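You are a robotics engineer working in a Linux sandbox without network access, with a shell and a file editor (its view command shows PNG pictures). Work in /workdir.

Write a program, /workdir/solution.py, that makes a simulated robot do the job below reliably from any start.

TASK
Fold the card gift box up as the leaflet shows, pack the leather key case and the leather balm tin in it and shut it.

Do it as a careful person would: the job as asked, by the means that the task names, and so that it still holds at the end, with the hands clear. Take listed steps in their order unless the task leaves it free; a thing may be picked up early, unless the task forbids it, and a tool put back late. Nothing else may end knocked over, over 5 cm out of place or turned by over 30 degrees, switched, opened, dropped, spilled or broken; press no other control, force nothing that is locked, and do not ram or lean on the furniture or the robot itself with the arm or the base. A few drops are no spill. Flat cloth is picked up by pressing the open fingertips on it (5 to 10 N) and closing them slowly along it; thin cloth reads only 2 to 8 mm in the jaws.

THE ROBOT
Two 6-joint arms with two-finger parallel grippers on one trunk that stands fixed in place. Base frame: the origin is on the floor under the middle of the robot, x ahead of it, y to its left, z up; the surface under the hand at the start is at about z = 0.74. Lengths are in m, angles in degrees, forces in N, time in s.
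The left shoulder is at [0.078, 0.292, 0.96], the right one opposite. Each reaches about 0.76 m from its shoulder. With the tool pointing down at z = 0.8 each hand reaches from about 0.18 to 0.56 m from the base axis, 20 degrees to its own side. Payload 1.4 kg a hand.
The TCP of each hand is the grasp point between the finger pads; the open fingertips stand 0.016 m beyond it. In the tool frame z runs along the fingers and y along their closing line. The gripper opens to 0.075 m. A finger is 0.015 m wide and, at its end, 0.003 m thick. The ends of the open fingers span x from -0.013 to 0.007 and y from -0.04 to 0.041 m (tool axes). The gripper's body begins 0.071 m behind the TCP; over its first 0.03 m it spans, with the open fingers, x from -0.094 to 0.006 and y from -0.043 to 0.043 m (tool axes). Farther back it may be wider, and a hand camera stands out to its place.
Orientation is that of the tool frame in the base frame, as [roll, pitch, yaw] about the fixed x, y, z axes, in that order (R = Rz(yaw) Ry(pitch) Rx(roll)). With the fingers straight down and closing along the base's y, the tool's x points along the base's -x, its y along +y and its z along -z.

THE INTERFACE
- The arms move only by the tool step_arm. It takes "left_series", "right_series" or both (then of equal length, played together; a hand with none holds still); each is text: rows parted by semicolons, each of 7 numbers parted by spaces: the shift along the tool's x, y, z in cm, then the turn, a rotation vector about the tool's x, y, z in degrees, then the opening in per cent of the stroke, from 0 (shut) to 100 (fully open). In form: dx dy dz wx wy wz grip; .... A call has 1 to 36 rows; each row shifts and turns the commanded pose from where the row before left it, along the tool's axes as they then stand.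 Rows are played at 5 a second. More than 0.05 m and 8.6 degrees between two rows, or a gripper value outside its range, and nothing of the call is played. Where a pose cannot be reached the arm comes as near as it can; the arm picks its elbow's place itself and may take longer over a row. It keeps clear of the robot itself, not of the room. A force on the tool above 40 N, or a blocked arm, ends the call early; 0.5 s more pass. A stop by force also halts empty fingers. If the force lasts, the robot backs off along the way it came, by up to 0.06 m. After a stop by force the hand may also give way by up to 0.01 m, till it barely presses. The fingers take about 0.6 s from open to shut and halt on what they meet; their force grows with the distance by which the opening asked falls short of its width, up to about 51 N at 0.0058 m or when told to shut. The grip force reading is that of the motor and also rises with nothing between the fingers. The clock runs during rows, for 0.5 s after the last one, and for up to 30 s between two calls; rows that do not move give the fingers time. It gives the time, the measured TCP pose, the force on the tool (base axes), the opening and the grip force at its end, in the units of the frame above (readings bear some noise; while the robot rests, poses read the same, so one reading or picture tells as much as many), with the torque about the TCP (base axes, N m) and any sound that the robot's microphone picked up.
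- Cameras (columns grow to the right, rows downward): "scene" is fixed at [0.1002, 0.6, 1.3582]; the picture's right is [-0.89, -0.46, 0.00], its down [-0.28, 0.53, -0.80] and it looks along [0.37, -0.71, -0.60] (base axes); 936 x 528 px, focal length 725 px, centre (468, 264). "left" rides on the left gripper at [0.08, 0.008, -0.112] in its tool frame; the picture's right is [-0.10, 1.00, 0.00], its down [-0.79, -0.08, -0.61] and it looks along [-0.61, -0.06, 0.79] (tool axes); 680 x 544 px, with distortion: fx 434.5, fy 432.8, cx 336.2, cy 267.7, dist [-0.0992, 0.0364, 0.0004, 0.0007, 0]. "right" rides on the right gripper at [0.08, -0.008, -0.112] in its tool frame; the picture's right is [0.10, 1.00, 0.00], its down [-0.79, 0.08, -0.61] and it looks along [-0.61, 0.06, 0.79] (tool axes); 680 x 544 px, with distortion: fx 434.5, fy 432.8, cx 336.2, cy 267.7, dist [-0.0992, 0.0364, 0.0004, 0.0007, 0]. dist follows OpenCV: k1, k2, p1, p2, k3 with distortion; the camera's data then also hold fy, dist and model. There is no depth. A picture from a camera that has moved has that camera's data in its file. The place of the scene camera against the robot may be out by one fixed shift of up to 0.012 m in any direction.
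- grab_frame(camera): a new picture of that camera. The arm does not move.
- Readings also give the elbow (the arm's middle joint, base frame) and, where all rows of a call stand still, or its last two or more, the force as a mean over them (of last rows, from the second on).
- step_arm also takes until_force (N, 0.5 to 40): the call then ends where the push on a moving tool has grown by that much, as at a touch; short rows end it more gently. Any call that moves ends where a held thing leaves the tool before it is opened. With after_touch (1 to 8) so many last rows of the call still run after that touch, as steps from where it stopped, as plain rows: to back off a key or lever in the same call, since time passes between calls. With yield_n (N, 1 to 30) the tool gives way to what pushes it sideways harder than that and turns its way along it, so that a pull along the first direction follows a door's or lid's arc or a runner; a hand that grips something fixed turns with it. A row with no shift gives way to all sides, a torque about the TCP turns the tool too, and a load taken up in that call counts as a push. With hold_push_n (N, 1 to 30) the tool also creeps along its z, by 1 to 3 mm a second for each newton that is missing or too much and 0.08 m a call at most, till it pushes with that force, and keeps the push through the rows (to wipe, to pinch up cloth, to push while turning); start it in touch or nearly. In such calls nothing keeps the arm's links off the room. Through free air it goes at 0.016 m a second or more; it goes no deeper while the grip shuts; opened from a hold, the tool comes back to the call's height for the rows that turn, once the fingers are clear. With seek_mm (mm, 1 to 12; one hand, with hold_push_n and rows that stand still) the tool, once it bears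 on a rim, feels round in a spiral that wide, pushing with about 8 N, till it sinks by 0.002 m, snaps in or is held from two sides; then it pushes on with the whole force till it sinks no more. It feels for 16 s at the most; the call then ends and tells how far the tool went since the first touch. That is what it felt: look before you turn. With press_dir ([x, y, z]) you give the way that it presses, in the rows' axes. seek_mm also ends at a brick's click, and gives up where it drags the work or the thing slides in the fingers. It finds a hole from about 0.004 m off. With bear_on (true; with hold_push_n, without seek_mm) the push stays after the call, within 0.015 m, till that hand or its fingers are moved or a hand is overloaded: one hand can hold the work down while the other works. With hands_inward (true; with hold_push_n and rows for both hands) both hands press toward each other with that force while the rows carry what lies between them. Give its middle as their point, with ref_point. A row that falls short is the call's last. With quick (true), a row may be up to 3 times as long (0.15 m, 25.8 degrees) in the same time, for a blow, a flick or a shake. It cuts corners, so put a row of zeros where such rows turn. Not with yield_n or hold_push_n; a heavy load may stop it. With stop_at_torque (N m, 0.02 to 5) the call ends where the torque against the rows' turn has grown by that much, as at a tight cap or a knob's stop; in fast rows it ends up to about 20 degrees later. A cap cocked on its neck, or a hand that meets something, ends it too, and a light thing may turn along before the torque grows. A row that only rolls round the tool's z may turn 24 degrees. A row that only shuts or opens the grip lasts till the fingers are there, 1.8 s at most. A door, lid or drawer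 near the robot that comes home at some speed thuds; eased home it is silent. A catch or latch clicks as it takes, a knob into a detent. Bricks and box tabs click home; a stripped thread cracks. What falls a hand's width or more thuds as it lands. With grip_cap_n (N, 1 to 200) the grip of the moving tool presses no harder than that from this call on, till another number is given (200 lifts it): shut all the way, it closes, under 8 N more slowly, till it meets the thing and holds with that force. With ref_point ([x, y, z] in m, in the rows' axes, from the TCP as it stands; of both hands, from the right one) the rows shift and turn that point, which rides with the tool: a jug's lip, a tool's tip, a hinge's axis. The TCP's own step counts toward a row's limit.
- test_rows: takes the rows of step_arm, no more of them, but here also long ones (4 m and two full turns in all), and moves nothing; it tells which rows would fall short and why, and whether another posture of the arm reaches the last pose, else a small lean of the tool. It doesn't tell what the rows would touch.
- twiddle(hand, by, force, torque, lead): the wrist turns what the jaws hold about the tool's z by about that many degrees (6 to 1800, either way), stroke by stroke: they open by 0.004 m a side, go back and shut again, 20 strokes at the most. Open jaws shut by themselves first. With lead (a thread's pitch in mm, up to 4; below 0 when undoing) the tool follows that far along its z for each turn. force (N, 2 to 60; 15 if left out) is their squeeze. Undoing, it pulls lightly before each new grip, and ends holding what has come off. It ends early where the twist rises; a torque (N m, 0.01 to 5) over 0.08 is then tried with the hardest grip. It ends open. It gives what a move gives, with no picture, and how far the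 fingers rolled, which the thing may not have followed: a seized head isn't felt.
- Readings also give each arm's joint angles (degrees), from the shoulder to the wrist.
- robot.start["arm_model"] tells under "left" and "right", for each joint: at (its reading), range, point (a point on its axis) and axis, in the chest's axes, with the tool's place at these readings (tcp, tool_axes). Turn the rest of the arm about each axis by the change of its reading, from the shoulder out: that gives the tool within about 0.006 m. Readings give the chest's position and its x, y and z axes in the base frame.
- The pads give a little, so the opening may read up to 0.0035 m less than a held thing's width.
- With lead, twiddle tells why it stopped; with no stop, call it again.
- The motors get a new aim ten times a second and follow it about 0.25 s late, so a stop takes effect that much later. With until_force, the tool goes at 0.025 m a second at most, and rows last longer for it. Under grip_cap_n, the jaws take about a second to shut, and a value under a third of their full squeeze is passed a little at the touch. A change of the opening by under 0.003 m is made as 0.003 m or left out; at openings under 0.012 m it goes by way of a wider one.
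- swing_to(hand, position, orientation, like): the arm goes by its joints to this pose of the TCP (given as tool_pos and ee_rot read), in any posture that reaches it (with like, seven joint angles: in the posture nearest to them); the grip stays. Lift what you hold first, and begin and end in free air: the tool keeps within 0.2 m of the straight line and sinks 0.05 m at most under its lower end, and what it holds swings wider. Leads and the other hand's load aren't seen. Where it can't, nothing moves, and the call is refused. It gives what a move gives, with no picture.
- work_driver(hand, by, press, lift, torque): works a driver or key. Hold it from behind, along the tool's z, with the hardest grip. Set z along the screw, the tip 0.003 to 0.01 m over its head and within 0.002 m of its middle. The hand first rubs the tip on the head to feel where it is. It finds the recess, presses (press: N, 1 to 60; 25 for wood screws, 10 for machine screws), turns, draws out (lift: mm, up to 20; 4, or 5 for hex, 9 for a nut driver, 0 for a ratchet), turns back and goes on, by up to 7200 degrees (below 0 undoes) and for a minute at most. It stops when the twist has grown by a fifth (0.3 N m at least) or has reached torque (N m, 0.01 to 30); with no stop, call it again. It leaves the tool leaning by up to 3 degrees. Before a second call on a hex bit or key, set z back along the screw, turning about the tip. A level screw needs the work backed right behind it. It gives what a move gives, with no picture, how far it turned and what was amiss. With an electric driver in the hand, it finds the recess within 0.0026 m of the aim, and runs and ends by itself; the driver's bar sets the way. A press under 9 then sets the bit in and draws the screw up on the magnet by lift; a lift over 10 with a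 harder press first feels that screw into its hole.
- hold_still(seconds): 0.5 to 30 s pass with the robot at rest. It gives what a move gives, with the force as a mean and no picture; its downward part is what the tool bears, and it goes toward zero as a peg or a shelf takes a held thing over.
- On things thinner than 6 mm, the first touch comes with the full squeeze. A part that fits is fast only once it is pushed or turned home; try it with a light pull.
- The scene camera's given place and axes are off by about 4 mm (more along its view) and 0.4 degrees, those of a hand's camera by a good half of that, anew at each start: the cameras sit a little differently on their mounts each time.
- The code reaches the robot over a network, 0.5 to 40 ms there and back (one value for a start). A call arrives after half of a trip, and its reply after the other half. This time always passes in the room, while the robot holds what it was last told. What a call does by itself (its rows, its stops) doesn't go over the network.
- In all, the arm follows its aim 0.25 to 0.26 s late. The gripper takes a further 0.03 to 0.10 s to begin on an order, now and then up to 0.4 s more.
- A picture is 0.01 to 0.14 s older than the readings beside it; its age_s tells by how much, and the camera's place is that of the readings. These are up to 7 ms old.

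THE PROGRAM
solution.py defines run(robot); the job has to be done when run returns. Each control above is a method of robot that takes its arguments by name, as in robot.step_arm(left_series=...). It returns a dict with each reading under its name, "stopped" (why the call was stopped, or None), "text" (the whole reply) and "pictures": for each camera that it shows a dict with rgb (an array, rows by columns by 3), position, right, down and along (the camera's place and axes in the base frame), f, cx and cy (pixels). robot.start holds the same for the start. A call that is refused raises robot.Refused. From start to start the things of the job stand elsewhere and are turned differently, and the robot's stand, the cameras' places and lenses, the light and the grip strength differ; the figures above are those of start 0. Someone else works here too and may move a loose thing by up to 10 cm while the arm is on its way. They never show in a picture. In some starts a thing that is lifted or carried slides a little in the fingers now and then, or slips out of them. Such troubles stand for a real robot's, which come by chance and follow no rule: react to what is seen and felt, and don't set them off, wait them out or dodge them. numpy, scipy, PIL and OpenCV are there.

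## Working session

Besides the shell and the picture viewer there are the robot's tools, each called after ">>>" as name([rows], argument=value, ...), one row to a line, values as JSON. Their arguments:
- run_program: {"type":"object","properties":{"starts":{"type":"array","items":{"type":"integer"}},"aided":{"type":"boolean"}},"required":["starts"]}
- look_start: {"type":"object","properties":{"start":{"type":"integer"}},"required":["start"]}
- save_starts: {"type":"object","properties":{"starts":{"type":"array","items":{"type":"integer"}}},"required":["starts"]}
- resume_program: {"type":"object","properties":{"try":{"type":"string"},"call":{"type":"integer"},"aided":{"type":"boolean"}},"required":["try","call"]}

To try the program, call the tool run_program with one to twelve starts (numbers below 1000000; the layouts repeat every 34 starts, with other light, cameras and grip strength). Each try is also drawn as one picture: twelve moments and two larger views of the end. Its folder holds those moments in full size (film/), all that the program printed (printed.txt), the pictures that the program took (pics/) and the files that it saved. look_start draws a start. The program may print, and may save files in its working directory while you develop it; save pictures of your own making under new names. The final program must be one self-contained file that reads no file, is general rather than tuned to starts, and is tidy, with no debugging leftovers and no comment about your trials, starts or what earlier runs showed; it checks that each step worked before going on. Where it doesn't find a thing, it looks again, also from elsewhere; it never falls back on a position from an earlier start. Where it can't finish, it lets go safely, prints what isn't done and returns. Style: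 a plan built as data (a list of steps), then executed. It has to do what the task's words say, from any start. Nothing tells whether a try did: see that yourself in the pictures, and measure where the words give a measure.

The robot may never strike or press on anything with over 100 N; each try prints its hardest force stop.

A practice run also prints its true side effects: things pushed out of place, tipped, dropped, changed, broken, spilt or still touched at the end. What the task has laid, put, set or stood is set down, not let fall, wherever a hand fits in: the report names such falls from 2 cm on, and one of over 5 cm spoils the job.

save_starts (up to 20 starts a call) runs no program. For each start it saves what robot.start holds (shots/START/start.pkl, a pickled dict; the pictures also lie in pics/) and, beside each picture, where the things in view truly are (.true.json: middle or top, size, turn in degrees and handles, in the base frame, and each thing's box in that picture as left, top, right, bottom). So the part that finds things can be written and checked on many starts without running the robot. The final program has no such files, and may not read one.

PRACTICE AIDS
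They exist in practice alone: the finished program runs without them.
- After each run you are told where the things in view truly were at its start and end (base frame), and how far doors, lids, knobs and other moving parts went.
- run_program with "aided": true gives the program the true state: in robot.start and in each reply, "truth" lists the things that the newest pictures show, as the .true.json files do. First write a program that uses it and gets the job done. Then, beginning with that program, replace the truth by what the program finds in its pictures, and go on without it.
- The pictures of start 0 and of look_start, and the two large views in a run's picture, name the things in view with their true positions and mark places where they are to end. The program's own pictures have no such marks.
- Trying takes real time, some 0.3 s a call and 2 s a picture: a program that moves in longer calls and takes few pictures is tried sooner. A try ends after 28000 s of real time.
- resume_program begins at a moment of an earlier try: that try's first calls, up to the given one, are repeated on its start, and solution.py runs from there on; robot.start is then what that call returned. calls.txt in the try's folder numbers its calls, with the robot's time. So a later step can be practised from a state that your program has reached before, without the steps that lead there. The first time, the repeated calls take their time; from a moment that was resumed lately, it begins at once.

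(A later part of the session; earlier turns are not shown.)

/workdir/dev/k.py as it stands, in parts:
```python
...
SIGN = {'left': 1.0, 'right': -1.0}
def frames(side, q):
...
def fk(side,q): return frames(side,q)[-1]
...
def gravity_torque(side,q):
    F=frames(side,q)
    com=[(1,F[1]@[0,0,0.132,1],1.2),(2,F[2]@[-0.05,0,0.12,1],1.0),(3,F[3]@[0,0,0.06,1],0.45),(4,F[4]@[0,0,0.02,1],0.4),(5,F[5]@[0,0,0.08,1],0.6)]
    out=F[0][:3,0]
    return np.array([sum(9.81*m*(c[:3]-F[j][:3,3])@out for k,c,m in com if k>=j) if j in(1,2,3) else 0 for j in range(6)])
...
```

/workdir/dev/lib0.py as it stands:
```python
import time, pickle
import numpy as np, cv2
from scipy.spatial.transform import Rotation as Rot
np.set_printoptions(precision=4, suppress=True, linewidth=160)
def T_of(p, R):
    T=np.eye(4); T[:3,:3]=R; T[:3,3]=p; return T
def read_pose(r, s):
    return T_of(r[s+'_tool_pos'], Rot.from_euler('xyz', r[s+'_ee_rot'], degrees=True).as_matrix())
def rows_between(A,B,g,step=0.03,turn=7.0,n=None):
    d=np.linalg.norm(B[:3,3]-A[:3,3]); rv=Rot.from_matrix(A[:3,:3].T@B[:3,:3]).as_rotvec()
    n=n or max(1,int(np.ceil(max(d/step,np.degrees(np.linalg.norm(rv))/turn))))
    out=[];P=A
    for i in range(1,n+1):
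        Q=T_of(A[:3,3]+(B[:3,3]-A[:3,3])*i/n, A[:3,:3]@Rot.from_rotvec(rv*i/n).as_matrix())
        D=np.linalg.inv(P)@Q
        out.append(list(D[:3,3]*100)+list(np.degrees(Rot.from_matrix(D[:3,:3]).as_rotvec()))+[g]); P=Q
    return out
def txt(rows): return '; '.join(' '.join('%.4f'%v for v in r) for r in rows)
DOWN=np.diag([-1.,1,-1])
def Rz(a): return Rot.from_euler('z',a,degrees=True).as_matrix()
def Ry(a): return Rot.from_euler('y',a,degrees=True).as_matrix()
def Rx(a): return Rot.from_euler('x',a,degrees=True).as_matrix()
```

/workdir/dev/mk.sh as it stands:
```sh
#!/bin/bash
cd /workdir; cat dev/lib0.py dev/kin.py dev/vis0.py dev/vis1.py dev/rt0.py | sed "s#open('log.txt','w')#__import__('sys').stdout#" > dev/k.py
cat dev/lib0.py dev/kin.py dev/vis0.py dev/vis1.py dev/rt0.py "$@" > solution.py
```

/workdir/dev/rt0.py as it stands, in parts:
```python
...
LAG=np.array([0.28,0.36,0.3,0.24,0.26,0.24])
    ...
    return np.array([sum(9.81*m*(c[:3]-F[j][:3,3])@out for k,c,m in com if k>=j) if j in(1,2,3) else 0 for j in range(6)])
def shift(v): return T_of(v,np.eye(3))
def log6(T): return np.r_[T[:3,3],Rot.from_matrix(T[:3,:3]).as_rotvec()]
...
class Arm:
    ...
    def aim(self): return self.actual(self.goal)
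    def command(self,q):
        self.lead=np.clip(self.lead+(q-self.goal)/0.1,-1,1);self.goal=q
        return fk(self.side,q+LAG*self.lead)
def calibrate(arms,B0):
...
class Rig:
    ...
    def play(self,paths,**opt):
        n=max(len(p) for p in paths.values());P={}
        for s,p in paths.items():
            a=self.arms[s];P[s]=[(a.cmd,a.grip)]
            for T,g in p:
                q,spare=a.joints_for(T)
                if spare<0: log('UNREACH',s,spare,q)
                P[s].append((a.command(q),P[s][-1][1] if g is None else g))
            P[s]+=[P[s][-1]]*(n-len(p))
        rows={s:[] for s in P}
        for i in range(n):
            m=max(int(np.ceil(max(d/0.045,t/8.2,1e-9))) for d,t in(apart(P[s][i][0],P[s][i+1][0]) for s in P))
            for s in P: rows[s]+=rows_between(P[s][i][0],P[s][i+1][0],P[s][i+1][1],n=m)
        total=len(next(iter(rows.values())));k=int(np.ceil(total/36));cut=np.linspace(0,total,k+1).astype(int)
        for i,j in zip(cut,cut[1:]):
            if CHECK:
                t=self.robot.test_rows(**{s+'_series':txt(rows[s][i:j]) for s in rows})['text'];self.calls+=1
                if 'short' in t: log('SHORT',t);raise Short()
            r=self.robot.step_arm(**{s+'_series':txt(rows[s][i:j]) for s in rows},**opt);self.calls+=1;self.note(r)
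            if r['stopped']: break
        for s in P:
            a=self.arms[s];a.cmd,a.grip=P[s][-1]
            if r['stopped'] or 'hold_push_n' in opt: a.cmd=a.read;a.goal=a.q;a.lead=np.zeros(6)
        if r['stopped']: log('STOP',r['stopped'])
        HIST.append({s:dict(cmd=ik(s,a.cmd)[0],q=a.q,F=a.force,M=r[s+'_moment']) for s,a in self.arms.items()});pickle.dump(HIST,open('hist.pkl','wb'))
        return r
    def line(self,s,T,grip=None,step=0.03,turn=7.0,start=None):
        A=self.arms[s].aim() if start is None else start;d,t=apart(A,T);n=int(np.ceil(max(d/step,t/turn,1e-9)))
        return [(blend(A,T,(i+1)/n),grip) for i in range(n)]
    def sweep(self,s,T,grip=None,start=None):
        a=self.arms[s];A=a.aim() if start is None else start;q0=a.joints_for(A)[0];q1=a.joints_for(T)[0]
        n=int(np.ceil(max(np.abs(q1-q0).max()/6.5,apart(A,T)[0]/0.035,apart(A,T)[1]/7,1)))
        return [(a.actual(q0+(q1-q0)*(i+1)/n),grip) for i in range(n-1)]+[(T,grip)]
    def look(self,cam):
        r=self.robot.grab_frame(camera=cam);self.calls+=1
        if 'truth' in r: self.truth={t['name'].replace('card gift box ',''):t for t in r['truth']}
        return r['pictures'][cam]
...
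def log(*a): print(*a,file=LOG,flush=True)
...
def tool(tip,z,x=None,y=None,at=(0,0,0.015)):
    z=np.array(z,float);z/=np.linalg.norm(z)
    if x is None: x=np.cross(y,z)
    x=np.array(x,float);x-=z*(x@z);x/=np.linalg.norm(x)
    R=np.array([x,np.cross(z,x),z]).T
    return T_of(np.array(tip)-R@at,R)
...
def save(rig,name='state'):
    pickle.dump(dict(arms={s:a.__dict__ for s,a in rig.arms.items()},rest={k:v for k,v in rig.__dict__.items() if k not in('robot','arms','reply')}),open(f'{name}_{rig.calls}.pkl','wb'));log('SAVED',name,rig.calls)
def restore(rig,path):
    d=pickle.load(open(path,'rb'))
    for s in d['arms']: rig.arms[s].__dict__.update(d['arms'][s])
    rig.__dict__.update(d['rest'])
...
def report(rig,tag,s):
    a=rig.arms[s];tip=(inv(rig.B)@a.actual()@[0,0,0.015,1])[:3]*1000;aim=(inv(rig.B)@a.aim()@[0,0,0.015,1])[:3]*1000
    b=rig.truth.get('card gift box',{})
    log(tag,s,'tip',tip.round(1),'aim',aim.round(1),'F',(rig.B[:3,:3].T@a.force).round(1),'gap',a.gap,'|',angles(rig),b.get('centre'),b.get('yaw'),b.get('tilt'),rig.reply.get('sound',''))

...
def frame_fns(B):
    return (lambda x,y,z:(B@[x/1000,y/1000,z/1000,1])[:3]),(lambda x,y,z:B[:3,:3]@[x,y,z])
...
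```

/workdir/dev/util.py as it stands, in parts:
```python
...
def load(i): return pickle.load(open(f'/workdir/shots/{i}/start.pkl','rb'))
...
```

```bash
cd /workdir; cat dev/vis0.py dev/vis1.py dev/e4.py dev/util.py
```

```text
HALF=[(0,-175.8),(30.5,-175.8),(32,-178.7),(64.5,-178.7),(66,-175.8),(81.2,-175.8),(84.3,-121),(88,-121),(88,-66),(90.4,-66),(90.4,-125.3),(126,-125.3),(136.2,-106),(136.2,-65.5),(138,-65.5),(138,64),(136.2,64),(136.2,102),(126,121),(90.5,121),(90.5,65),(87,65),(87,118),(83,118),(83,124),(88,124.8),(94.2,127.2),(100.3,132.1),(107.5,140.1),(116.5,153.7),(125.4,170),(125.4,218),(83,233),(83,241),(77.5,241),(65.5,283.5),(0,283.5)]
OUTLINE=np.array(HALF[1:-1]+[(-x,y) for x,y in HALF[-2:0:-1]],float)/1000
SLOTS=[np.array([(x0,-64),(x0,-59.4),(x1,-59.4),(x1,-64)],float)/1000 for x0,x1 in((29.5,66),(-66,-29.5))]
def samples(poly,step=0.004,trim=0.0015):
    P=[];N=[];I=[]
    for k,(a,b) in enumerate(zip(poly,np.roll(poly,-1,0))):
        L=np.linalg.norm(b-a)
        if L<0.004: continue
        t=(b-a)/L
        for u in np.linspace(trim,L-trim,max(2,int(L/step))):
            P.append(a+t*u);N.append([t[1],-t[0]]);I.append(k)
    return np.array(P),np.array(N),np.array(I)
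def cam_pose(p):
    R=np.array([p['right'],p['down'],p['along']],float).T
    u,_,v=np.linalg.svd(R)
    return T_of(p['position'],u@v)
def project(p,C,X):
    Y=(X-C[:3,3])@C[:3,:3]; z=np.maximum(Y[...,2],1e-3)
    x=Y[...,0]/z;y=Y[...,1]/z
    if 'dist' in p:
        k1,k2,p1,p2,k3=p['dist'];r=np.minimum(x*x+y*y,2.0);s=1+k1*r+k2*r*r+k3*r**3
        x,y=x*s+2*p1*x*y+p2*(r+2*x*x),y*s+p1*(r+2*y*y)+2*p2*x*y
    return np.stack([p['f']*x+p['cx']-0.5,p.get('fy',p['f'])*y+p['cy']-0.5],-1)
def mount(side):
    s=SIGN[side]; r=np.array([-0.0971*s,0.9953,0.0011]);a=np.array([-0.6099,-0.0594*s,0.7902]);d=np.cross(a,r)
    u,_,v=np.linalg.svd(np.array([r,d,a]).T)
    return T_of([0.079,0.0079*s,-0.1122],u@v)
def hand_mask(p,side,gap):
    m=np.zeros(p['rgb'].shape[:2],np.uint8);C=mount(side)
    for s in(1,-1):
        F=np.array([(x,s*(gap*500+y),z) for x0,x1,t,z in((-7,7,3,16),(-38,8,8,-17),(-75,9,25,-56),(-94,9,25,-71)) for x in(x0,x1) for y in(0,t)])/1000
        cv2.fillConvexPoly(m,cv2.convexHull(project(p,C,F).astype(np.int32)),1)
    B=np.array([(9,y,z) for y in(-62,62) for z in(-65,-90)])/1000
    cv2.fillConvexPoly(m,cv2.convexHull(project(p,C,B).astype(np.int32)),1)
    return cv2.dilate(m,np.ones((19,19),np.uint8))
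def twist(x): return T_of(x[:3],Rot.from_rotvec(x[3:6]).as_matrix())
def find_edges(img,mask,uv,n,reach):
    t=np.arange(-reach-2,reach+3,dtype=np.float32)
    Q=(uv[:,None]+t[None,:,None]*n[:,None]).astype(np.float32)
    v=cv2.remap(img,Q[...,0],Q[...,1],cv2.INTER_LINEAR,borderMode=cv2.BORDER_REPLICATE)
    bad=cv2.remap(mask,Q[...,0],Q[...,1],cv2.INTER_NEAREST,borderMode=cv2.BORDER_CONSTANT,borderValue=1)[:,1:-1]>0
    g=v[:,:-2]-v[:,2:]
    peak=(g[:,1:-1]>=g[:,:-2])&(g[:,1:-1]>g[:,2:])&~bad[:,1:-1]
    score=np.where(peak,np.minimum(g[:,1:-1],0.3)*(1-0.5*np.abs(t[2:-2])/reach),0)
    k=score.argmax(1)+1;i=np.arange(len(k))
    a,b,c=g[i,k-1],g[i,k],g[i,k+1]
    off=t[1:-1][k]+0.5*(a-c)/np.minimum(a-2*b+c,-1e-6)
    return off,(score.max(1)>0)&(b>0.12)&~bad[:,reach+1]
def fit_camera(p,C,B,mask,verbose=False):
    g=cv2.GaussianBlur(p['rgb'][...,1].astype(np.float32),(0,0),0.8); g/=np.percentile(g,80)
    parts=[samples(OUTLINE)]+[samples(s,0.003) for s in SLOTS]
    P=np.vstack([a[0] for a in parts]);N=np.vstack([a[1] for a in parts]);slot=np.arange(len(P))>=len(parts[0][0])
    I=np.concatenate([a[2]+100*k for k,a in enumerate(parts)])
    slit=(np.abs(np.abs(P[:,0])-0.089)<0.003)&(np.abs(P[:,1])<0.122)
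    P=np.c_[P,np.full(len(P),0.0015)]@B[:3,:3].T+B[:3,3];N=np.c_[N,np.zeros(len(N))]@B[:3,:3].T
    Tn=np.cross([0,0,1],N)
    for reach in(50,40,30,20,12,8,5,3,3):
        facing=((C[:3,3]-P)*N).sum(1)>0
        X=P-np.outer(facing&~slot,[0,0,SIDE])
        uv=project(p,C,X);t=project(p,C,X+Tn*1e-3)-uv;n=np.c_[t[:,1],-t[:,0]];n/=np.linalg.norm(n,axis=1)[:,None]+1e-9
        n*=np.sign(((project(p,C,X+N*1e-3)-uv)*n).sum(1))[:,None]
        off,ok=find_edges(g,mask,uv,n,reach)
        ok&=~slit if reach>5 else ~(slit&facing)
        x=np.zeros(6)
        J=np.stack([((project(p,C@twist(e*1e-5),X)-uv)*n).sum(1)/1e-5 for e in np.eye(6)],1)[ok];r=off[ok]
        pr=np.diag([1/0.01]*3+[1/0.06]*3)*reach*0.3 if reach>5 else np.eye(6)
        for k in range(6):
            w=1/(1+((r-J@x)/(reach*(0.6 if k<2 else 0.2)))**2)
            x=np.linalg.solve(J.T@(J*w[:,None])+pr@pr,J.T@(w*r))
        C=C@twist(x)
    res=r-J@x
    return C,dict(n=ok.sum(),rms=np.sqrt(np.mean(res**2)),med=np.median(np.abs(res)),cov=np.linalg.inv(J.T@J),uv=uv[ok],nrm=n[ok],off=off[ok],X=X[ok],I=I[ok],res=res,facing=facing[ok],scale=np.abs(((project(p,C,X+N*1e-3)-project(p,C,X))*n).sum(1))[ok],P=((P-B[:3,3])@B[:3,:3])[ok])
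SIDE=0.003
FINGER_EDGES=np.array([[(5.7,2.3,12.3),(6.2,6.35,-12.2)],[(4.7,0.6,14.8),(4.7,2.0,14.8)],[(2.7,0,14.8),(-4.3,0,14.8)],[(-9.2,0,11.8),(-24.1,0,-7.2)]])/1000
def fit_fingers(p,side,gap,edges=None):
    edges=FINGER_EDGES if edges is None else edges
    g=np.log(cv2.GaussianBlur(p['rgb'][...,0].astype(np.float32),(0,0),0.8)+25)*-0.7
    P=[];Tn=[];mid=[];I=[]
    for s in(1,-1):
        for k,((a,b),n) in enumerate(zip(edges,(14,8,6,14))):
            for u in np.linspace(0,1,n):
                P.append((a+(b-a)*u+[0,gap/2,0])*[1,s,1]);Tn.append((b-a)*[1,s,1]);mid.append([0,s*(gap/2+0.001),0.0]);I.append(k)
    P,Tn,mid,I=map(np.array,(P,Tn,mid,I))
    C=mount(side);none=np.zeros(g.shape,np.uint8)
    for reach in(28,16,8,4,3):
        uv=project(p,C,P);t=project(p,C,P+Tn*0.01)-uv;n=np.c_[t[:,1],-t[:,0]];n/=np.linalg.norm(n,axis=1)[:,None]
        n*=np.sign(((uv-project(p,C,mid))*n).sum(1))[:,None]
        off,ok=find_edges(g,none,uv,n,reach)
        if ok.sum()<20: return None,None
        J=np.stack([((project(p,C,P-e*1e-5)-uv)*n).sum(1)/1e-5 for e in np.eye(3)],1)[ok];r=off[ok];x=np.zeros(3)
        for k in range(6):
            w=1/(1+((r-J@x)/(reach*(0.6 if k<2 else 0.2)))**2)
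            x=np.linalg.solve(J.T@(J*w[:,None])+np.eye(3)*(reach*20)**2,J.T@(w*r))
        C=T_of(C[:3,3]+x,C[:3,:3])
    res=r-J@x
    return C[:3,3]-mount(side)[:3,3],dict(n=ok.sum(),med=np.median(np.abs(res)),res=res,I=I[ok],P=P[ok],uv=uv[ok])
def run(robot):
    rig=Rig(robot);restore(rig,'/workdir/runs/008_start18/state_58.pkl');W,D=frame_fns(rig.B)
    L=lambda z:tool(W(-40,-30,z),D(-0.25,0.35,-1),x=D(1,0,0))
    t=np.radians(42);g=20
    def R(x,z):
        c=[tool(W(x,20,z),D(-np.sin(t),0,-np.cos(t)),y=np.array(D(np.cos(t),0,-np.sin(t)))*s,at=(0,s*(g/2000+0.002),0.015)) for s in(1,-1)]
        return c
    sp=[rig.arms['right'].joints_for(T) for T in R(152,0)];log(sp);k=int(np.argmax([x[1] for x in sp]));G=g/0.75
    rig.play({'left':rig.sweep('left',L(60),0),'right':rig.sweep('right',R(152,60)[k],G)})
    rig.play({'left':rig.line('left',L(10),step=.01),'right':rig.line('right',R(152,10)[k],step=.01)});report(rig,'hover','left');report(rig,'hover','right')
    rig.play({'left':rig.line('left',L(-25),step=.005),'right':rig.line('right',R(152,-6)[k],step=.003)});report(rig,'down','left');report(rig,'down','right')
    save(rig);rig.look('right')
    for x in(145,140,135,130,125,120,115,110):
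        rig.play({'right':[(R(x,-6)[k],G)]*2});report(rig,x,'right')
    rig.look('right')
    for th in(5,10,15,20,30,40,50,60):
        u=np.radians(th);rig.play({'right':[(R(89+21*np.cos(u),45*np.sin(u)-6)[k],G)]*2});report(rig,th,'right')
        if th in(20,60): rig.look('right')
    rig.play({'right':rig.line('right',R(160,50)[k],step=.005)});rig.look('scene');report(rig,'off','right')
    save(rig)
import pickle,json,numpy as np,cv2
def load(i): return pickle.load(open(f'/workdir/shots/{i}/start.pkl','rb'))
def truth(i):
    T={}
    for c in ['scene','left','right']:
        for t in json.load(open(f'/workdir/shots/{i}/pics/000_{c}.true.json'))['things']: T[t['name']]=t
    return T
def loadpic(base):
    p=json.load(open(base+'.json')); p['rgb']=cv2.imread(base+'.png')[:,:,::-1].copy(); return p
def proj(p,X):
    X=np.asarray(X,float)-np.array(p['position'])
    x=X@np.array(p['right']);y=X@np.array(p['down']);z=X@np.array(p['along'])
    x=x/z;y=y/z
    if 'dist' in p:
        k1,k2,p1,p2,k3=p['dist'];r=x*x+y*y;s=1+k1*r+k2*r*r+k3*r**3
        x,y=x*s+2*p1*x*y+p2*(r+2*x*x),y*s+p1*(r+2*y*y)+2*p2*x*y
    return np.stack([p['f']*x+p['cx'],p.get('fy',p['f'])*y+p['cy']],-1)
```

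View /workdir/runs/009_start18/film.png

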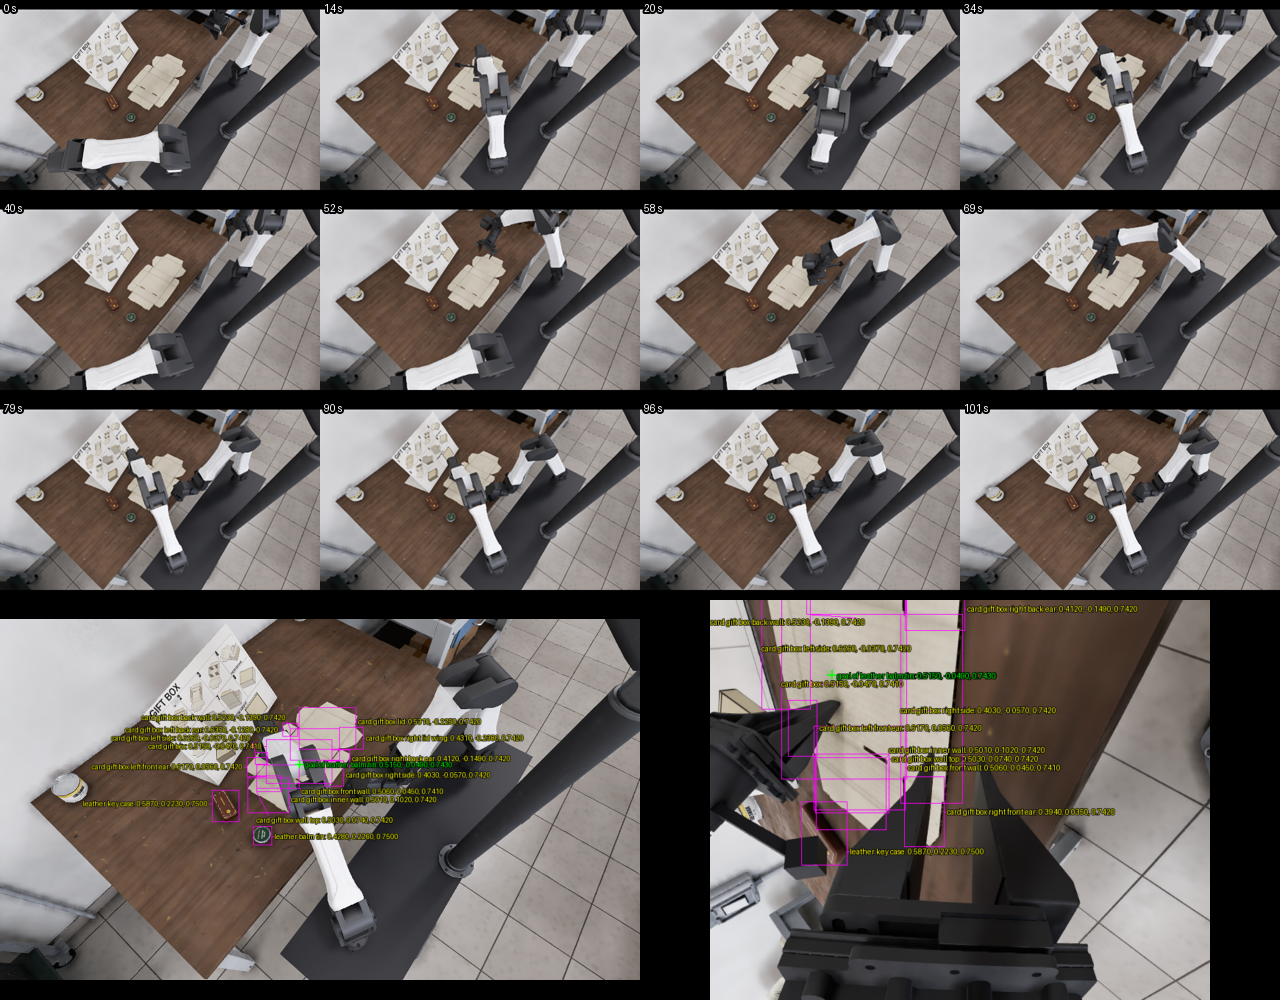

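```bash
cd /workdir; cat runs/009_start18/log.txt; ls runs/009_start18/pics; ls start0/pics; cat start0/pics/000_scene.true.json 2>/dev/null | head -c 300; python3 -c "
import json
for t in json.load(open('shots/0/pics/000_scene.true.json'))['things']: print(t)"
```

```text
[(array([ 58.4034,  33.5371, 137.3926, -18.1541, 121.1827, -44.9204]), np.float64(37.60741678926453)), (array([ 45.1292,  28.7184, 155.1517, -37.431 , 114.2359, 122.1224]), np.float64(-4.122445822995019))]
hover left tip [-38.  -28.8  10.4] aim [-40.2 -29.9  10.1] F [ 8.5 -5.9  2.5] gap 0.0 |  [0.475, -0.043, 0.741] -175.0 0 
hover right tip [145.6  20.1  17.2] aim [143.   19.9  18.1] F [0.8 1.1 2.3] gap 0.0203 |  [0.475, -0.043, 0.741] -175.0 0 
down left tip [-43.  -21.9   2.4] aim [-40.2 -29.9 -24.9] F [ 1.9 -1.4  7.5] gap 0.0 |  [0.48, -0.048, 0.741] -176.0 0 
down right tip [145.5  21.9   9.9] aim [143.   19.9   2.1] F [5.1 2.4 7.4] gap 0.0203 |  [0.48, -0.048, 0.741] -176.0 0 
SAVED state 64
145 right tip [143.6  20.1   9.7] aim [136.   20.    2.1] F [10.5  1.4 10.3] gap 0.0203 |  [0.48, -0.048, 0.741] -176.0 0 
140 right tip [140.5  17.6   9.7] aim [131.   20.    2.1] F [12.8  1.7 13. ] gap 0.0203 |  [0.48, -0.048, 0.741] -176.0 0 
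135 right tip [135.9  15.8   9.6] aim [126.   20.    2.1] F [13.4 -0.6 14.3] gap 0.0203 |  [0.48, -0.048, 0.741] -176.0 0 
STOP stopped in row 2 (right hand): the force on the tool passed its limit at 40 N (the readings are from after the stop); the commanded pose is now the measured one
130 right tip [134.3  14.3  10.4] aim [133.8  14.9  10.3] F [ 0.6 -0.4  0.4] gap 0.0203 |  [0.48, -0.048, 0.741] -176.0 0 
STOP stopped in row 2 (right hand): the force on the tool passed its limit at 40 N (the readings are from after the stop); the commanded pose is now the measured one
125 right tip [129.3  11.5  10.6] aim [128.9  12.2  10.4] F [0.9 0.  0.4] gap 0.0203 |  [0.48, -0.048, 0.741] -176.0 0 
120 right tip [103.5  19.9   9.4] aim [111.   20.    2.1] F [1.4 1.  4.3] gap 0.0203 |  [0.505, -0.048, 0.742] -174.0 0 
115 right tip [98.6 18.9  9.5] aim [106.   20.    2.1] F [1.3 0.5 4.5] gap 0.0199 |  [0.51, -0.047, 0.742] -174.0 0 
110 right tip [94.  19.   9.5] aim [101.   20.    2.1] F [ 1.8 -0.4  2.7] gap 0.0199 |  [0.514, -0.047, 0.742] -175.0 0 
5 right tip [94.8 19.4  9.9] aim [101.  20.   6.] F [-0.1 -0.8 -0.9] gap 0.0203 |  [0.515, -0.047, 0.741] -175.0 0 
10 right tip [97.8 20.7 10.9] aim [100.7  20.    9.9] F [-1.4 -1.4 -4.7] gap 0.0203 |  [0.515, -0.047, 0.741] -175.0 0 
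15 right tip [97.7 21.5 13.5] aim [100.3  20.   13.7] F [-0.4 -1.2 -1.8] gap 0.0203 |  [0.515, -0.047, 0.741] -175.0 0 
20 right tip [98.1 21.4 16.5] aim [99.8 20.  17.5] F [ 0.4  0.1 -1.7] gap 0.0203 |  [0.515, -0.047, 0.741] -175.0 0 
30 right tip [96.5 20.4 23.8] aim [98.2 20.  24.6] F [-0.3  0.  -0.7] gap 0.0203 |  [0.515, -0.047, 0.741] -175.0 0 
40 right tip [95.3 21.  29.8] aim [96.1 20.  31. ] F [-0.3  0.7 -2. ] gap 0.0203 |  [0.515, -0.047, 0.741] -175.0 0 
50 right tip [93.3 21.5 35.1] aim [93.5 20.  36.5] F [-0.2  0.6 -1.5] gap 0.0203 |  [0.515, -0.047, 0.741] -175.0 0 
60 right tip [90.3 21.5 40.9] aim [90.5 20.  41. ] F [-0.1 -0.3 -1.5] gap 0.0203 |  [0.515, -0.047, 0.741] -175.0 0 
off right tip [150.4  21.3  55.6] aim [151.   19.9  58.1] F [-1.5 -1.1 -1. ] gap 0.0203 |  [0.515, -0.047, 0.741] -175.0 0 
SAVED state 103
078_right.json
078_right.png
097_right.json
097_right.png
106_right.json
106_right.png
116_right.json
116_right.png
119_scene.json
119_scene.png
000_left.json
000_left.png
000_right.json
000_right.png
000_scene.json
000_scene.png
{'name': 'card gift box', 'centre': [0.315, -0.047, 0.741], 'size': [0.173, 0.133, 0.003], 'yaw': 164.0, 'tilt': 0, 'foot_top_z': [0.74, 0.743], 'box': [465, 278, 640, 396]}
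{'name': 'leather key case', 'centre': [0.485, 0.186, 0.75], 'size': [0.1, 0.048, 0.02], 'yaw': -106.0, 'tilt': 0, 'foot_top_z': [0.74, 0.76], 'box': [283, 368, 375, 443]}
{'name': 'card gift box inside', 'top': [0.315, -0.049, 0.743], 'size': [0.146, 0.096], 'yaw': 164.0}
{'name': 'leather balm tin', 'centre': [0.388, 0.195, 0.75], 'size': [0.052, 0.052, 0.021], 'yaw': -122.0, 'tilt': 0, 'foot_top_z': [0.74, 0.761], 'box': [376, 417, 426, 466]}
{'name': 'card gift box back wall', 'centre': [0.289, -0.136, 0.741], 'moves': 'turns', 'axis': [-0.96, 0.28, 0.0], 'pivot': [0.296, -0.111, 0.741], 'now': -0.0, 'shut_open': [90.0, 0.0], 'box': [533, 262, 662, 337]}
{'name': 'card gift box left back ear', 'centre': [0.397, -0.167, 0.741], 'handles': [[0.381, -0.185, 0.741]], 'moves': 'turns', 'axis': [-0.96, 0.28, 0.0], 'pivot': [0.405, -0.14, 0.741], 'now': 0.0, 'shut_open': [90.0, 0.0], 'box': [504, 252, 555, 278]}
{'name': 'card gift box lid', 'centre': [0.264, -0.219, 0.741], 'moves': 'turns', 'axis': [-0.96, 0.28, 0.0], 'pivot': [0.282, -0.16, 0.741], 'now': -0.0, 'shut_open': [90.0, 0.0], 'box': [558, 228, 699, 316]}
{'name': 'card gift box left side', 'centre': [0.423, -0.079, 0.741], 'moves': 'turns', 'axis': [-0.28, -0.96, 0.0], 'pivot': [0.398, -0.072, 0.741], 'now': -0.0, 'shut_open': [90.0, 0.0], 'box': [438, 264, 530, 324]}
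{'name': 'card gift box right back ear', 'centre': [0.182, -0.104, 0.741], 'handles': [[0.18, -0.126, 0.741]], 'moves': 'turns', 'axis': [-0.96, 0.28, 0.0], 'pivot': [0.189, -0.076, 0.741], 'now': 0.0, 'shut_open': [90.0, 0.0], 'box': [640, 317, 677, 352]}
{'name': 'card gift box right side', 'centre': [0.207, -0.015, 0.741], 'moves': 'turns', 'axis': [0.28, 0.96, 0.0], 'pivot': [0.232, -0.023, 0.741], 'now': -0.0, 'shut_open': [90.0, 0.0], 'box': [577, 338, 664, 418]}
{'name': 'card gift box left lid wing', 'centre': [0.36, -0.25, 0.741], 'handles': [[0.372, -0.267, 0.741]], 'moves': 'turns', 'axis': [-0.28, -0.96, 0.0], 'pivot': [0.343, -0.242, 0.741], 'now': 0.0, 'shut_open': [90.0, 0.0], 'box': [553, 223, 604, 262]}
{'name': 'card gift box front wall', 'centre': [0.341, 0.041, 0.741], 'moves': 'turns', 'axis': [0.96, -0.28, 0.0], 'pivot': [0.334, 0.017, 0.741], 'now': -0.0, 'shut_open': [90.0, 0.0], 'box': [435, 325, 575, 422]}
{'name': 'card gift box right lid wing', 'centre': [0.167, -0.193, 0.741], 'handles': [[0.148, -0.201, 0.741]], 'moves': 'turns', 'axis': [0.28, 0.96, 0.0], 'pivot': [0.186, -0.196, 0.741], 'now': 0.0, 'shut_open': [90.0, 0.0], 'box': [661, 286, 693, 318]}
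{'name': 'card gift box wall top', 'centre': [0.349, 0.069, 0.741], 'moves': 'turns', 'axis': [0.96, -0.28, 0.0], 'pivot': [0.348, 0.066, 0.741], 'now': -0.0, 'shut_open': [90.0, 0.0], 'box': [434, 346, 544, 422]}
{'name': 'card gift box left front ear', 'centre': [0.449, 0.01, 0.741], 'handles': [[0.445, 0.035, 0.741]], 'moves': 'turns', 'axis': [0.96, -0.28, 0.0], 'pivot': [0.441, -0.018, 0.741], 'now': -0.0, 'shut_open': [90.0, 0.0], 'box': [412, 307, 465, 347]}
{'name': 'card gift box lid flap', 'centre': [0.241, -0.298, 0.741], 'handles': [[0.237, -0.312, 0.741]], 'moves': 'turns', 'axis': [-0.96, 0.28, 0.0], 'pivot': [0.247, -0.278, 0.741], 'now': 0.0, 'shut_open': [90.0, 0.0], 'box': [611, 221, 706, 270]}
```

View /workdir/start0/pics/000_scene.png

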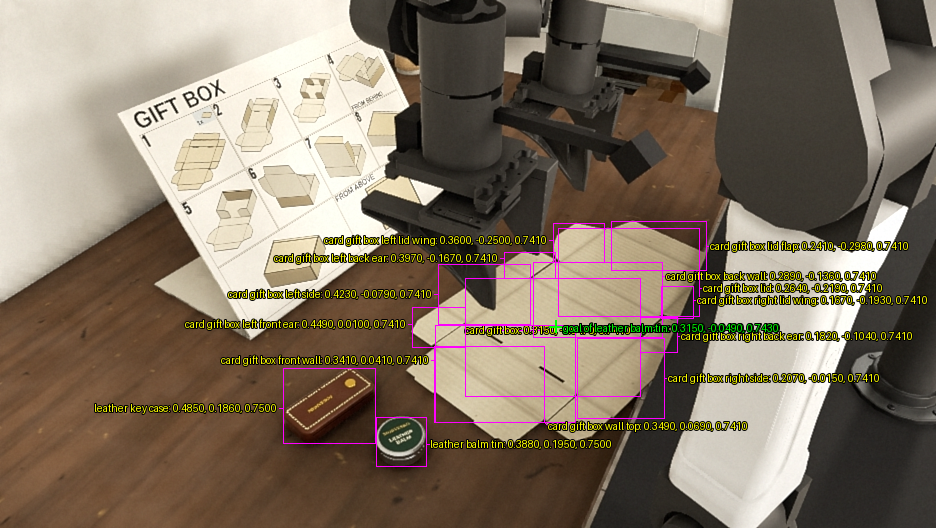

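```bash
cd /workdir/dev; cat > /tmp/idk.py <<'E'
import sys;sys.path.insert(0,'/workdir/dev')
from k import *
def jac(side,q):
    T=fk(side,q);J=np.zeros((6,6))
    for j in range(6):
        U=fk(side,q+np.eye(6)[j]*1e-3);J[:3,j]=(U[:3,3]-T[:3,3]);J[3:,j]=Rot.from_matrix(U[:3,:3]@T[:3,:3].T).as_rotvec()
    return J/np.radians(1e-3)
import glob
D=[];Tq=[]
for f in glob.glob('/workdir/runs/*/hist.pkl'):
    for h in pickle.load(open(f,'rb')):
        for s,v in h.items():
            tau=jac(s,v['q']).T@np.r_[v['F'],v['M']]
            D.append(np.radians(v['q']-v['cmd']));Tq.append(tau)
D=np.array(D);Tq=np.array(Tq);print(len(D))
for j in range(6):
    k=np.polyfit(D[:,j],Tq[:,j],1);r=Tq[:,j]-np.polyval(k,D[:,j]);print(j,k,'res',r.std(),'range',np.degrees(D[:,j]).min().round(2),np.degrees(D[:,j]).max().round(2),'tau',Tq[:,j].std())
E
python3 /tmp/idk.py; cat ../runs/006_start7/log.txt | cut -c1-170
```

```text
120
0 [-0.1691  0.0307] res 0.48560774757023395 range -14.41 2.44 tau 0.4858244169623131
1 [-0.3135 -0.2369] res 0.8583660819992048 range -18.33 0.97 tau 0.8589931197102977
2 [6.4914 0.0908] res 0.7898243158034359 range -5.29 3.38 tau 0.8009833642749602
3 [-0.3527  0.1127] res 0.5375354171977884 range -2.06 23.84 tau 0.5397098403580292
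4 [1.3017 0.0209] res 0.18908905347955424 range -5.45 2.28 tau 0.19413874453232305
5 [ 3.4543 -0.0136] res 0.09188758007727922 range -2.72 1.64 tau 0.09743102719710474
0.8797962596303088 [array([-0.3,  0.4, -0.7,  2.5, -0.2, -4.6, -0.6, -0.2, -0.6,  0.3,  0. ,  0.1,  1.7, -0.1,  0.1]), array([-0.3, -0.2, -0.3,  2.7, -0. , -1.4,  0.1, -0
hover left tip [ -8.7 -29.3   9.9] aim [ -9.8 -30.1  10. ] F [-0.  -0.6  0.8] gap 0.0 |  [0.377, -0.043, 0.741] -177.0 0 
hover right tip [147.6  33.7  10.3] aim [152.1  30.2  10. ] F [ 0.2 -0.2  1.7] gap 0.0 |  [0.377, -0.043, 0.741] -177.0 0 
down left tip [-10.8 -21.1   0.5] aim [ -9.8 -30.1 -20. ] F [ 3.2 -4.6  8.3] gap 0.0 |  [0.38, -0.051, 0.741] -178.0 0 
down right tip [148.   34.2   0.7] aim [152.1  30.2  -4. ] F [1.1 1.1 5. ] gap 0.0 |  [0.38, -0.051, 0.741] -178.0 0 
SAVED state 38
145 right tip [147.2  34.9   0.4] aim [145.1  30.2  -4. ] F [3.3 0.5 4.8] gap 0.0 |  [0.38, -0.051, 0.741] -178.0 0 
140 right tip [146.8  35.3   0.5] aim [140.1  30.2  -4. ] F [4.2 0.5 5.6] gap 0.0 |  [0.38, -0.051, 0.741] -178.0 0 
135 right tip [143.   35.9   0.6] aim [135.1  30.2  -4. ] F [3.9 1.7 4.6] gap 0.0 |  [0.38, -0.051, 0.741] -178.0 0 
130 right tip [141.3  36.4   0.6] aim [130.1  30.2  -4. ] F [4.2 0.4 4.8] gap 0.0 |  [0.38, -0.051, 0.741] -178.0 0 
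125 right tip [137.7  36.9   0.5] aim [125.1  30.2  -4. ] F [4.7 0.6 5.2] gap 0.0 |  [0.38, -0.051, 0.741] -178.0 0 
5 right tip [133.5  39.3   1.8] aim [125.   30.2   0.4] F [ 3.3 -0.2 -0.7] gap 0.0 |  [0.383, -0.052, 0.741] -177.0 0 
10 right tip [132.8  39.7   3. ] aim [124.6  30.2   4.7] F [ 3.   1.3 -2.2] gap 0.0 | rs=2 [0.384, -0.053, 0.741] -177.0 0 
15 right tip [124.9  36.7   8.2] aim [123.9  30.2   9. ] F [ 1.7 -0.4 -2.4] gap 0.0 | rs=1 [0.384, -0.053, 0.741] -177.0 0 
20 right tip [117.7  31.5  13.6] aim [123.   30.2  13.1] F [-0.2 -0.5 -0.7] gap 0.0 | rs=1 [0.384, -0.053, 0.741] -177.0 0 
look right tip [117.7  31.5  13.6] aim [123.   30.2  13.1] F [-0.2 -0.5 -0.7] gap 0.0 | rs=1 [0.384, -0.053, 0.741] -177.0 0 
30 right tip [116.5  33.1  21.9] aim [120.3  30.2  21. ] F [ 1.3  0.2 -1. ] gap 0.0 | rs=1 [0.384, -0.053, 0.741] -177.0 0 
40 right tip [112.4  32.4  28.2] aim [116.7  30.2  28.2] F [ 0.7  0.8 -1.6] gap 0.0 | rs=1 [0.384, -0.053, 0.741] -177.0 0 
50 right tip [108.8  33.6  35.7] aim [112.3  30.2  34.3] F [-1.3 -2.2 -3. ] gap 0.0 | rs=1 [0.384, -0.053, 0.741] -177.0 0 
60 right tip [103.8  33.8  40.1] aim [107.2  30.2  39.3] F [ 1.3 -0.1 -0.6] gap 0.0 | rs=1 [0.384, -0.053, 0.741] -177.0 0 
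look right tip [103.8  33.8  40.1] aim [107.2  30.2  39.3] F [ 1.3 -0.1 -0.6] gap 0.0 | rs=1 [0.384, -0.053, 0.741] -177.0 0 
off right tip [155.  34.  61.] aim [160.1  30.2  60. ] F [-4.6 -3.5 -1.2] gap 0.0 | rs=1 [0.384, -0.053, 0.741] -177.0 0 
SAVED state 55
```

```bash
cd /workdir/dev; cat >> /tmp/idk.py <<'E'
ok=np.abs(np.degrees(D)).max(1)<6
for j in range(6):
    o=np.argsort(D[:,j]);print('joint',j);print(np.c_[np.degrees(D[o,j]),Tq[o,j]][np.r_[0:8,20:100:12,112:120]].T.round(2))
E
python3 /tmp/idk.py | tail -18
```

```text
    2.87]]
joint 1
[[-18.33 -18.31 -18.24 -18.22 -18.19 -18.15 -18.1  -18.02  -5.07  -5.04  -3.24  -2.09  -0.72  -0.1    0.28   0.59   0.64   0.65   0.68   0.72   0.76   0.81
    0.97]
 [ -0.08  -0.17  -0.16  -0.24  -0.4   -0.08  -0.27   0.01  -0.05  -0.64  -0.17  -0.19  -1.28   0.57  -0.01   0.53   0.19   0.72   0.39  -0.3    0.65   0.
   -0.78]]
joint 2
[[-5.29 -4.95 -4.31 -3.98 -3.49 -3.   -2.82 -2.72 -1.37 -1.22 -0.64 -0.48 -0.45 -0.36 -0.01  0.72  0.74  0.89  0.89  0.94  1.14  1.28  3.38]
 [-0.02 -0.09  0.52  0.34  0.36 -0.17  0.67  0.18 -0.11  0.03 -0.54 -0.3  -0.3  -0.58  1.07 -0.41  1.82 -0.57  1.5  -1.76  1.24  2.43  1.44]]
joint 3
[[-2.06 -1.73 -1.34 -1.11 -1.01 -0.93 -0.75 -0.55 -0.06  0.13  0.18  0.6   0.89  3.01  6.13 22.82 22.99 23.25 23.29 23.3  23.31 23.44 23.84]
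 [ 1.18 -0.12 -0.08 -0.05 -0.3  -0.01  1.76  1.43 -0.64 -0.37  0.08  1.04 -0.13  0.63 -0.11 -0.16 -0.15  0.2   0.07  0.16  0.02 -0.23 -0.19]]
joint 4
[[-5.45 -5.44 -5.44 -5.33 -4.72 -4.71 -4.7  -4.7  -1.89 -1.76 -0.26  0.11  0.16  0.23  0.24  0.94  1.06  1.1   1.36  1.72  1.8   2.12  2.28]
 [ 0.45  0.    0.09 -0.11 -0.21 -0.39  0.19 -0.15 -0.06 -0.03  0.58 -0.34  0.12  0.01 -0.04 -0.1   0.18  0.5   0.45  0.58  0.22  0.51  0.41]]
joint 5
[[-2.72 -0.66 -0.63 -0.61 -0.5  -0.47 -0.44 -0.44 -0.29 -0.06  0.01  0.02  0.06  0.1   0.39  1.2   1.24  1.24  1.3   1.3   1.32  1.6   1.64]
 [ 0.03 -0.4   0.16 -0.11 -0.01 -0.1   0.04 -0.04 -0.05 -0.14 -0.05 -0.05  0.    0.03  0.06  0.09  0.09  0.15  0.11  0.12 -0.02  0.07  0.06]]
```

```bash
cd /workdir/dev; sed -i "s#runs/\*/hist#runs/009*/hist#" /tmp/idk.py; python3 /tmp/idk.py
```

```text
40
0 [48.7737  0.1159] res 0.3514457466139266 range -0.37 2.44 tau 0.6821831941245787
1 [18.0634 -0.0673] res 1.167649429575555 range -3.27 0.81 tau 1.2725362066150476
2 [65.8127  0.1455] res 0.6660084954792534 range -0.51 0.89 tau 0.8038557150293093
3 [7.4352 0.0523] res 0.45869299864965124 range -1.73 3.01 tau 0.4778588686082059
4 [4.9379 0.063 ] res 0.23750126601759305 range -1.89 2.28 tau 0.26232115906550774
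5 [5.3787 0.0019] res 0.05694387963605109 range -0.61 0.51 tau 0.06133273647519651
joint 0Traceback (most recent call last):
  File "/tmp/idk.py", line 20, in <module>
    o=np.argsort(D[:,j]);print('joint',j);print(np.c_[np.degrees(D[o,j]),Tq[o,j]][np.r_[0:8,20:100:12,112:120]].T.round(2))
                                                ~~~~~~~~~~~~~~~~~~~~~~~~~~~~~~~~~^^^^^^^^^^^^^^^^^^^^^^^^^^^^^^
IndexError: index 44 is out of bounds for axis 0 with size 40
```

```bash
cd /workdir/dev; cat > /tmp/idk2.py <<'E'
exec(open('/tmp/idk.py').read().split('import glob')[0])
H=pickle.load(open('/workdir/runs/009_start18/hist.pkl','rb'))
for s in('right','left'):
  for h in H[:20 if s=='right' else 12]:
    v=h[s];tau=jac(s,v['q']).T@np.r_[v['F'],v['M']]
    print((v['q']-v['cmd']).round(2),tau.round(2),v['F'],v['M'])
  print(v['q'],gravity_torque(s,v['q']))
E
python3 /tmp/idk2.py
```

```text
[-0.11 -0.22 -0.01  0.25 -0.26  0.42] [-0.81 -0.35  1.07  0.66  0.58  0.03] [-1.6 -4.3  3.3] [0.06, 0.09, -0.02]
[ 0.21 -0.34 -0.01  0.32 -0.17  0.27] [-0.14 -0.34  0.28  0.21  0.29 -0.09] [-0.7 -1.2  2.3] [-0.07, 0.05, 0.02]
[ 0.78 -1.56  0.19  2.44  1.72  0.27] [ 0.33 -1.23  0.93  0.51  0.58 -0.  ] [-4.9 -2.8  7.4] [0.05, 0.11, 0.0]
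[ 2.09 -1.78  0.89  2.38  2.28  0.19] [ 1.64 -1.6   1.5   0.82  0.41  0.07] [-10.3  -2.3  10.3] [0.0, 0.14, -0.01]
[ 2.36 -1.9   0.74  2.93  2.12  0.51] [ 2.06 -2.06  1.82  1.05  0.51  0.02] [-12.6  -2.8  13. ] [-0.05, 0.21, 0.02]
[ 2.44 -1.96  0.64  3.01  1.8   0.42] [ 2.87 -2.87  0.9   0.63  0.22  0.08] [-13.4  -0.5  14.3] [0.04, 0.29, 0.0]
[0. 0. 0. 0. 0. 0.] [ 0.25 -0.1  -0.04  0.   -0.1   0.01] [-0.6  0.4  0.4] [0.0, 0.06, 0.0]
[0. 0. 0. 0. 0. 0.] [ 0.19  0.03  0.22  0.13 -0.07  0.01] [-0.9 -0.1  0.4] [-0.01, 0.07, 0.01]
[-0.35 -0.87  0.16 -0.93  1.1  -0.47] [-0.07 -1.11 -0.08 -0.01  0.5  -0.1 ] [-1.3 -1.1  4.3] [-0.05, -0.01, -0.02]
[-0.12 -0.72  0.28 -1.73  1.36 -0.61] [ 0.1  -1.28 -0.3  -0.12  0.45 -0.11] [-1.3 -0.6  4.5] [-0.04, -0.01, -0.01]
[-0.2  -0.87  0.05 -1.11  1.06 -0.5 ] [ 0.42 -0.76 -0.13 -0.05  0.18 -0.01] [-1.8  0.2  2.7] [-0.03, -0.04, -0.05]
[-0.18  0.45 -0.2  -1.34  0.94 -0.39] [ 0.23  0.15 -0.13 -0.08 -0.1   0.02] [ 0.   0.8 -0.9] [-0.02, -0.09, -0.02]
[-0.19  0.45 -0.26 -0.24  0.37 -0.15] [ 0.17  1.18  0.02 -0.06 -0.49  0.1 ] [ 1.3  1.5 -4.7] [0.02, -0.08, -0.01]
[-0.2   0.68 -0.25 -0.16  0.47 -0.1 ] [ 0.32  0.39 -0.12 -0.08 -0.27  0.01] [ 0.3  1.2 -1.8] [-0.02, -0.04, 0.01]
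[-0.04  0.76 -0.18  0.13  0.49  0.1 ] [ 0.07  0.65  0.46  0.19 -0.12  0.03] [-0.4 -0.1 -1.7] [-0.04, -0.06, 0.01]
[-0.12  0.64 -0.19  0.1   0.15  0.22] [-0.13  0.19  0.04 -0.    0.01  0.05] [ 0.3  0.  -0.7] [0.0, -0.04, -0.06]
[-0.07  0.65  0.01 -0.03  0.23  0.37] [-0.36  0.72  0.5   0.18 -0.03  0.09] [ 0.4 -0.7 -2. ] [0.02, -0.04, -0.05]
[-0.05  0.59  0.22 -0.16  0.25  0.39] [-0.27  0.53  0.39  0.12  0.    0.04] [ 0.3 -0.6 -1.5] [0.01, -0.07, -0.01]
[-0.04  0.33  0.19  0.15  0.26  0.39] [ 0.05  0.44  0.17  0.02 -0.14  0.06] [ 0.1  0.3 -1.5] [0.02, -0.05, -0.02]
[-0.37  0.81 -0.05 -1.01 -0.25 -0.29] [ 0.05  0.   -0.52 -0.3  -0.11 -0.05] [ 1.4  1.2 -1. ] [0.01, -0.03, 0.04]
[ 59.5632  22.0265 137.9332  -6.5175 121.7769 -43.6599] [0.     6.4737 3.5112 0.6514 0.     0.    ]
[ 0.04 -0.81  0.89 -0.14  0.16  0.04] [-0.48 -0.53 -0.57 -0.33  0.12  0.02] [ 1.7 -0.1  0.7] [0.03, 0.05, 0.0]
[ 0.02 -0.71  0.42 -0.16  0.13  0.05] [ 0.49  0.83  2.6   2.39 -0.29 -0.21] [-9.   5.1  2.5] [0.03, 0.09, -0.03]
[-0.24 -3.18 -0.32  1.23 -1.3   0.04] [ 0.06 -3.41 -1.35  0.24 -0.42  0.09] [-2.   1.2  7.5] [0.02, 0.1, 0.01]
[-0.24 -3.14 -0.4   1.27 -1.3   0.04] [-0.5  -3.39 -1.24  0.32 -0.2  -0.02] [-2.   2.5  7.6] [0.05, 0.02, -0.02]
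[-0.26 -3.18 -0.27  1.13 -1.39  0.03] [-0.49 -3.35 -1.39  0.15 -0.17 -0.01] [-1.3  2.   7.2] [0.06, 0.02, -0.02]
[-0.26 -3.14 -0.35  1.17 -1.39  0.03] [-0.1  -4.28 -1.69  0.29 -0.42  0.05] [-2.4  1.9  9.4] [0.06, 0.08, -0.02]
[-0.31 -3.27 -0.38  1.1  -1.74  0.02] [ 0.16 -0.45 -0.55 -0.35 -0.06  0.03] [ 1.2 -1.1  0.3] [0.01, 0.03, -0.03]
[-0.37 -3.22 -0.47  1.17 -1.89 -0.  ] [ 0.15 -0.02  0.    0.03 -0.06  0.05] [-0.1 -0.3  0.1] [0.01, 0.05, 0.02]
[-0.34 -3.21 -0.51  0.89 -1.76  0.06] [-0.14 -0.15 -0.17 -0.11  0.01 -0.01] [0.5 0.  0.1] [-0.03, 0.01, -0.02]
[-0.34 -3.21 -0.51  0.89 -1.76  0.06] [-0.06  0.53  0.23 -0.01  0.08 -0.05] [ 0.3  0.  -1.1] [0.0, -0.01, -0.03]
[-0.34 -3.21 -0.51  0.89 -1.76  0.06] [-0.13  0.07 -0.09 -0.13  0.02  0.  ] [ 0.6 -0.1 -0.4] [-0.05, 0.0, -0.01]
[-0.34 -3.24 -0.45  0.86 -1.76  0.07] [-0.3  -0.28 -0.26 -0.15  0.04  0.  ] [0.7 0.2 0.3] [-0.04, 0.01, -0.01]
[28.8177 65.7806 57.0725 34.9435 80.4122 35.4931] [ 0.     12.4276  5.2238  0.5788  0.      0.    ]
```

```bash
cd /workdir/dev; python3 - <<'E'
s=open('rt0.py').read()
s=s.replace("""    def command(self,q):
        self.lead=np.clip(self.lead+(q-self.goal)/0.1,-1,1);self.goal=q
        return fk(self.side,q+LAG*self.lead)""","""    def command(self,q,push=None):
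        self.lead=np.clip(self.lead+(q-self.goal)/0.1,-1,1);self.goal=q
        dq=0 if push is None else np.degrees(joint_torque(self.side,q,*push)/KP)
        return fk(self.side,q+LAG*self.lead+dq)""")
s=s.replace("def shift(v)","""KP=np.array([80,80,80,20,12,10.])
def joint_torque(side,q,force,at=(0,0,0.015)):
    F=frames(side,q);p=(F[6]@[*at,1])[:3];s=SIGN[side]
    axes=[-s*F[0][:3,2],F[1][:3,1],F[2][:3,1],F[3][:3,1],-s*F[4][:3,0],-s*F[5][:3,2]]
    return np.array([u@np.cross(p-f[:3,3],force) for u,f in zip(axes,F)])
def shift(v)""")
s=s.replace("for T,g in p:\n","for T,g,*push in p:\n").replace("a.command(q),P[s][-1][1]","a.command(q,push or None),P[s][-1][1]")
s=s.replace("""        for s in P:
            a=self.arms[s];a.cmd,a.grip=P[s][-1]
            if r['stopped'] or""","""        for s,a in self.arms.items():
            if s in P: a.cmd,a.grip=P[s][-1]
            if r['stopped'] or""")
open('rt0.py','w').write(s)
E
cat > e5.py <<'E'
CHECK=False
def run(robot):
    rig=Rig(robot);restore(rig,'/workdir/runs/008_start18/state_58.pkl');W,D=frame_fns(rig.B);s='right';a=rig.arms[s]
    H=240.5-3.9;L=43;back=24
    def P(phi,gap,z=1.5):
        u=np.radians(phi);y=np.array(D(0,np.cos(u),np.sin(u)));zz=np.array(D(0,np.sin(u),-np.cos(u)))
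        sg=1 if np.cross(y,zz)[0]<0 else -1
        at=(0,-sg*(gap/2000+0.001),0.015)
        return tool(W(6,H-back,z),zz,y=sg*y,at=at),at
    g=73
    T,at=P(-2.4,g,40);rig.play({s:rig.sweep(s,T,g/.75)})
    T,at=P(-2.4,g,6);rig.play({s:rig.line(s,T,step=.01)});report(rig,'hover',s);rig.look(s)
    T,at=P(-3,g,1.5);F=np.array([0,0,-14.])
    rig.play({s:[(T,None,F*k/3,at) for k in(0,1,2,3,3,3,3)]});report(rig,'down',s);rig.look(s)
    T,at=P(-3,66,1.5)
    rig.play({s:[(T,0,F,at)]*8},grip_cap_n=8);report(rig,'pinch',s);log(rig.reply[s+'_grip_force']);rig.look(s)
    for th in(0,3,6,10,15,20,30,40,50,60):
        u=np.radians(th);ex,ez=back+L*np.cos(u),L*np.sin(u)
        T,at=P(np.degrees(np.arctan2(ez,ex)),np.hypot(ex,ez)-1)
        rig.play({s:[(T,0,F,at)]*3});report(rig,th,s);log(rig.reply[s+'_grip_force'])
        if th in(10,30,60): rig.look(s)
    save(rig)
    rig.play({s:[(T,100,F,at)]*3});report(rig,'open',s)
    rig.play({s:rig.line(s,shift([0,0,0.06])@T)});report(rig,'up',s)
    robot.hold_still(seconds=5);rig.look(s);report(rig,'up',s)
E
./mk.sh dev/e5.py
```

```text
(no output)
```

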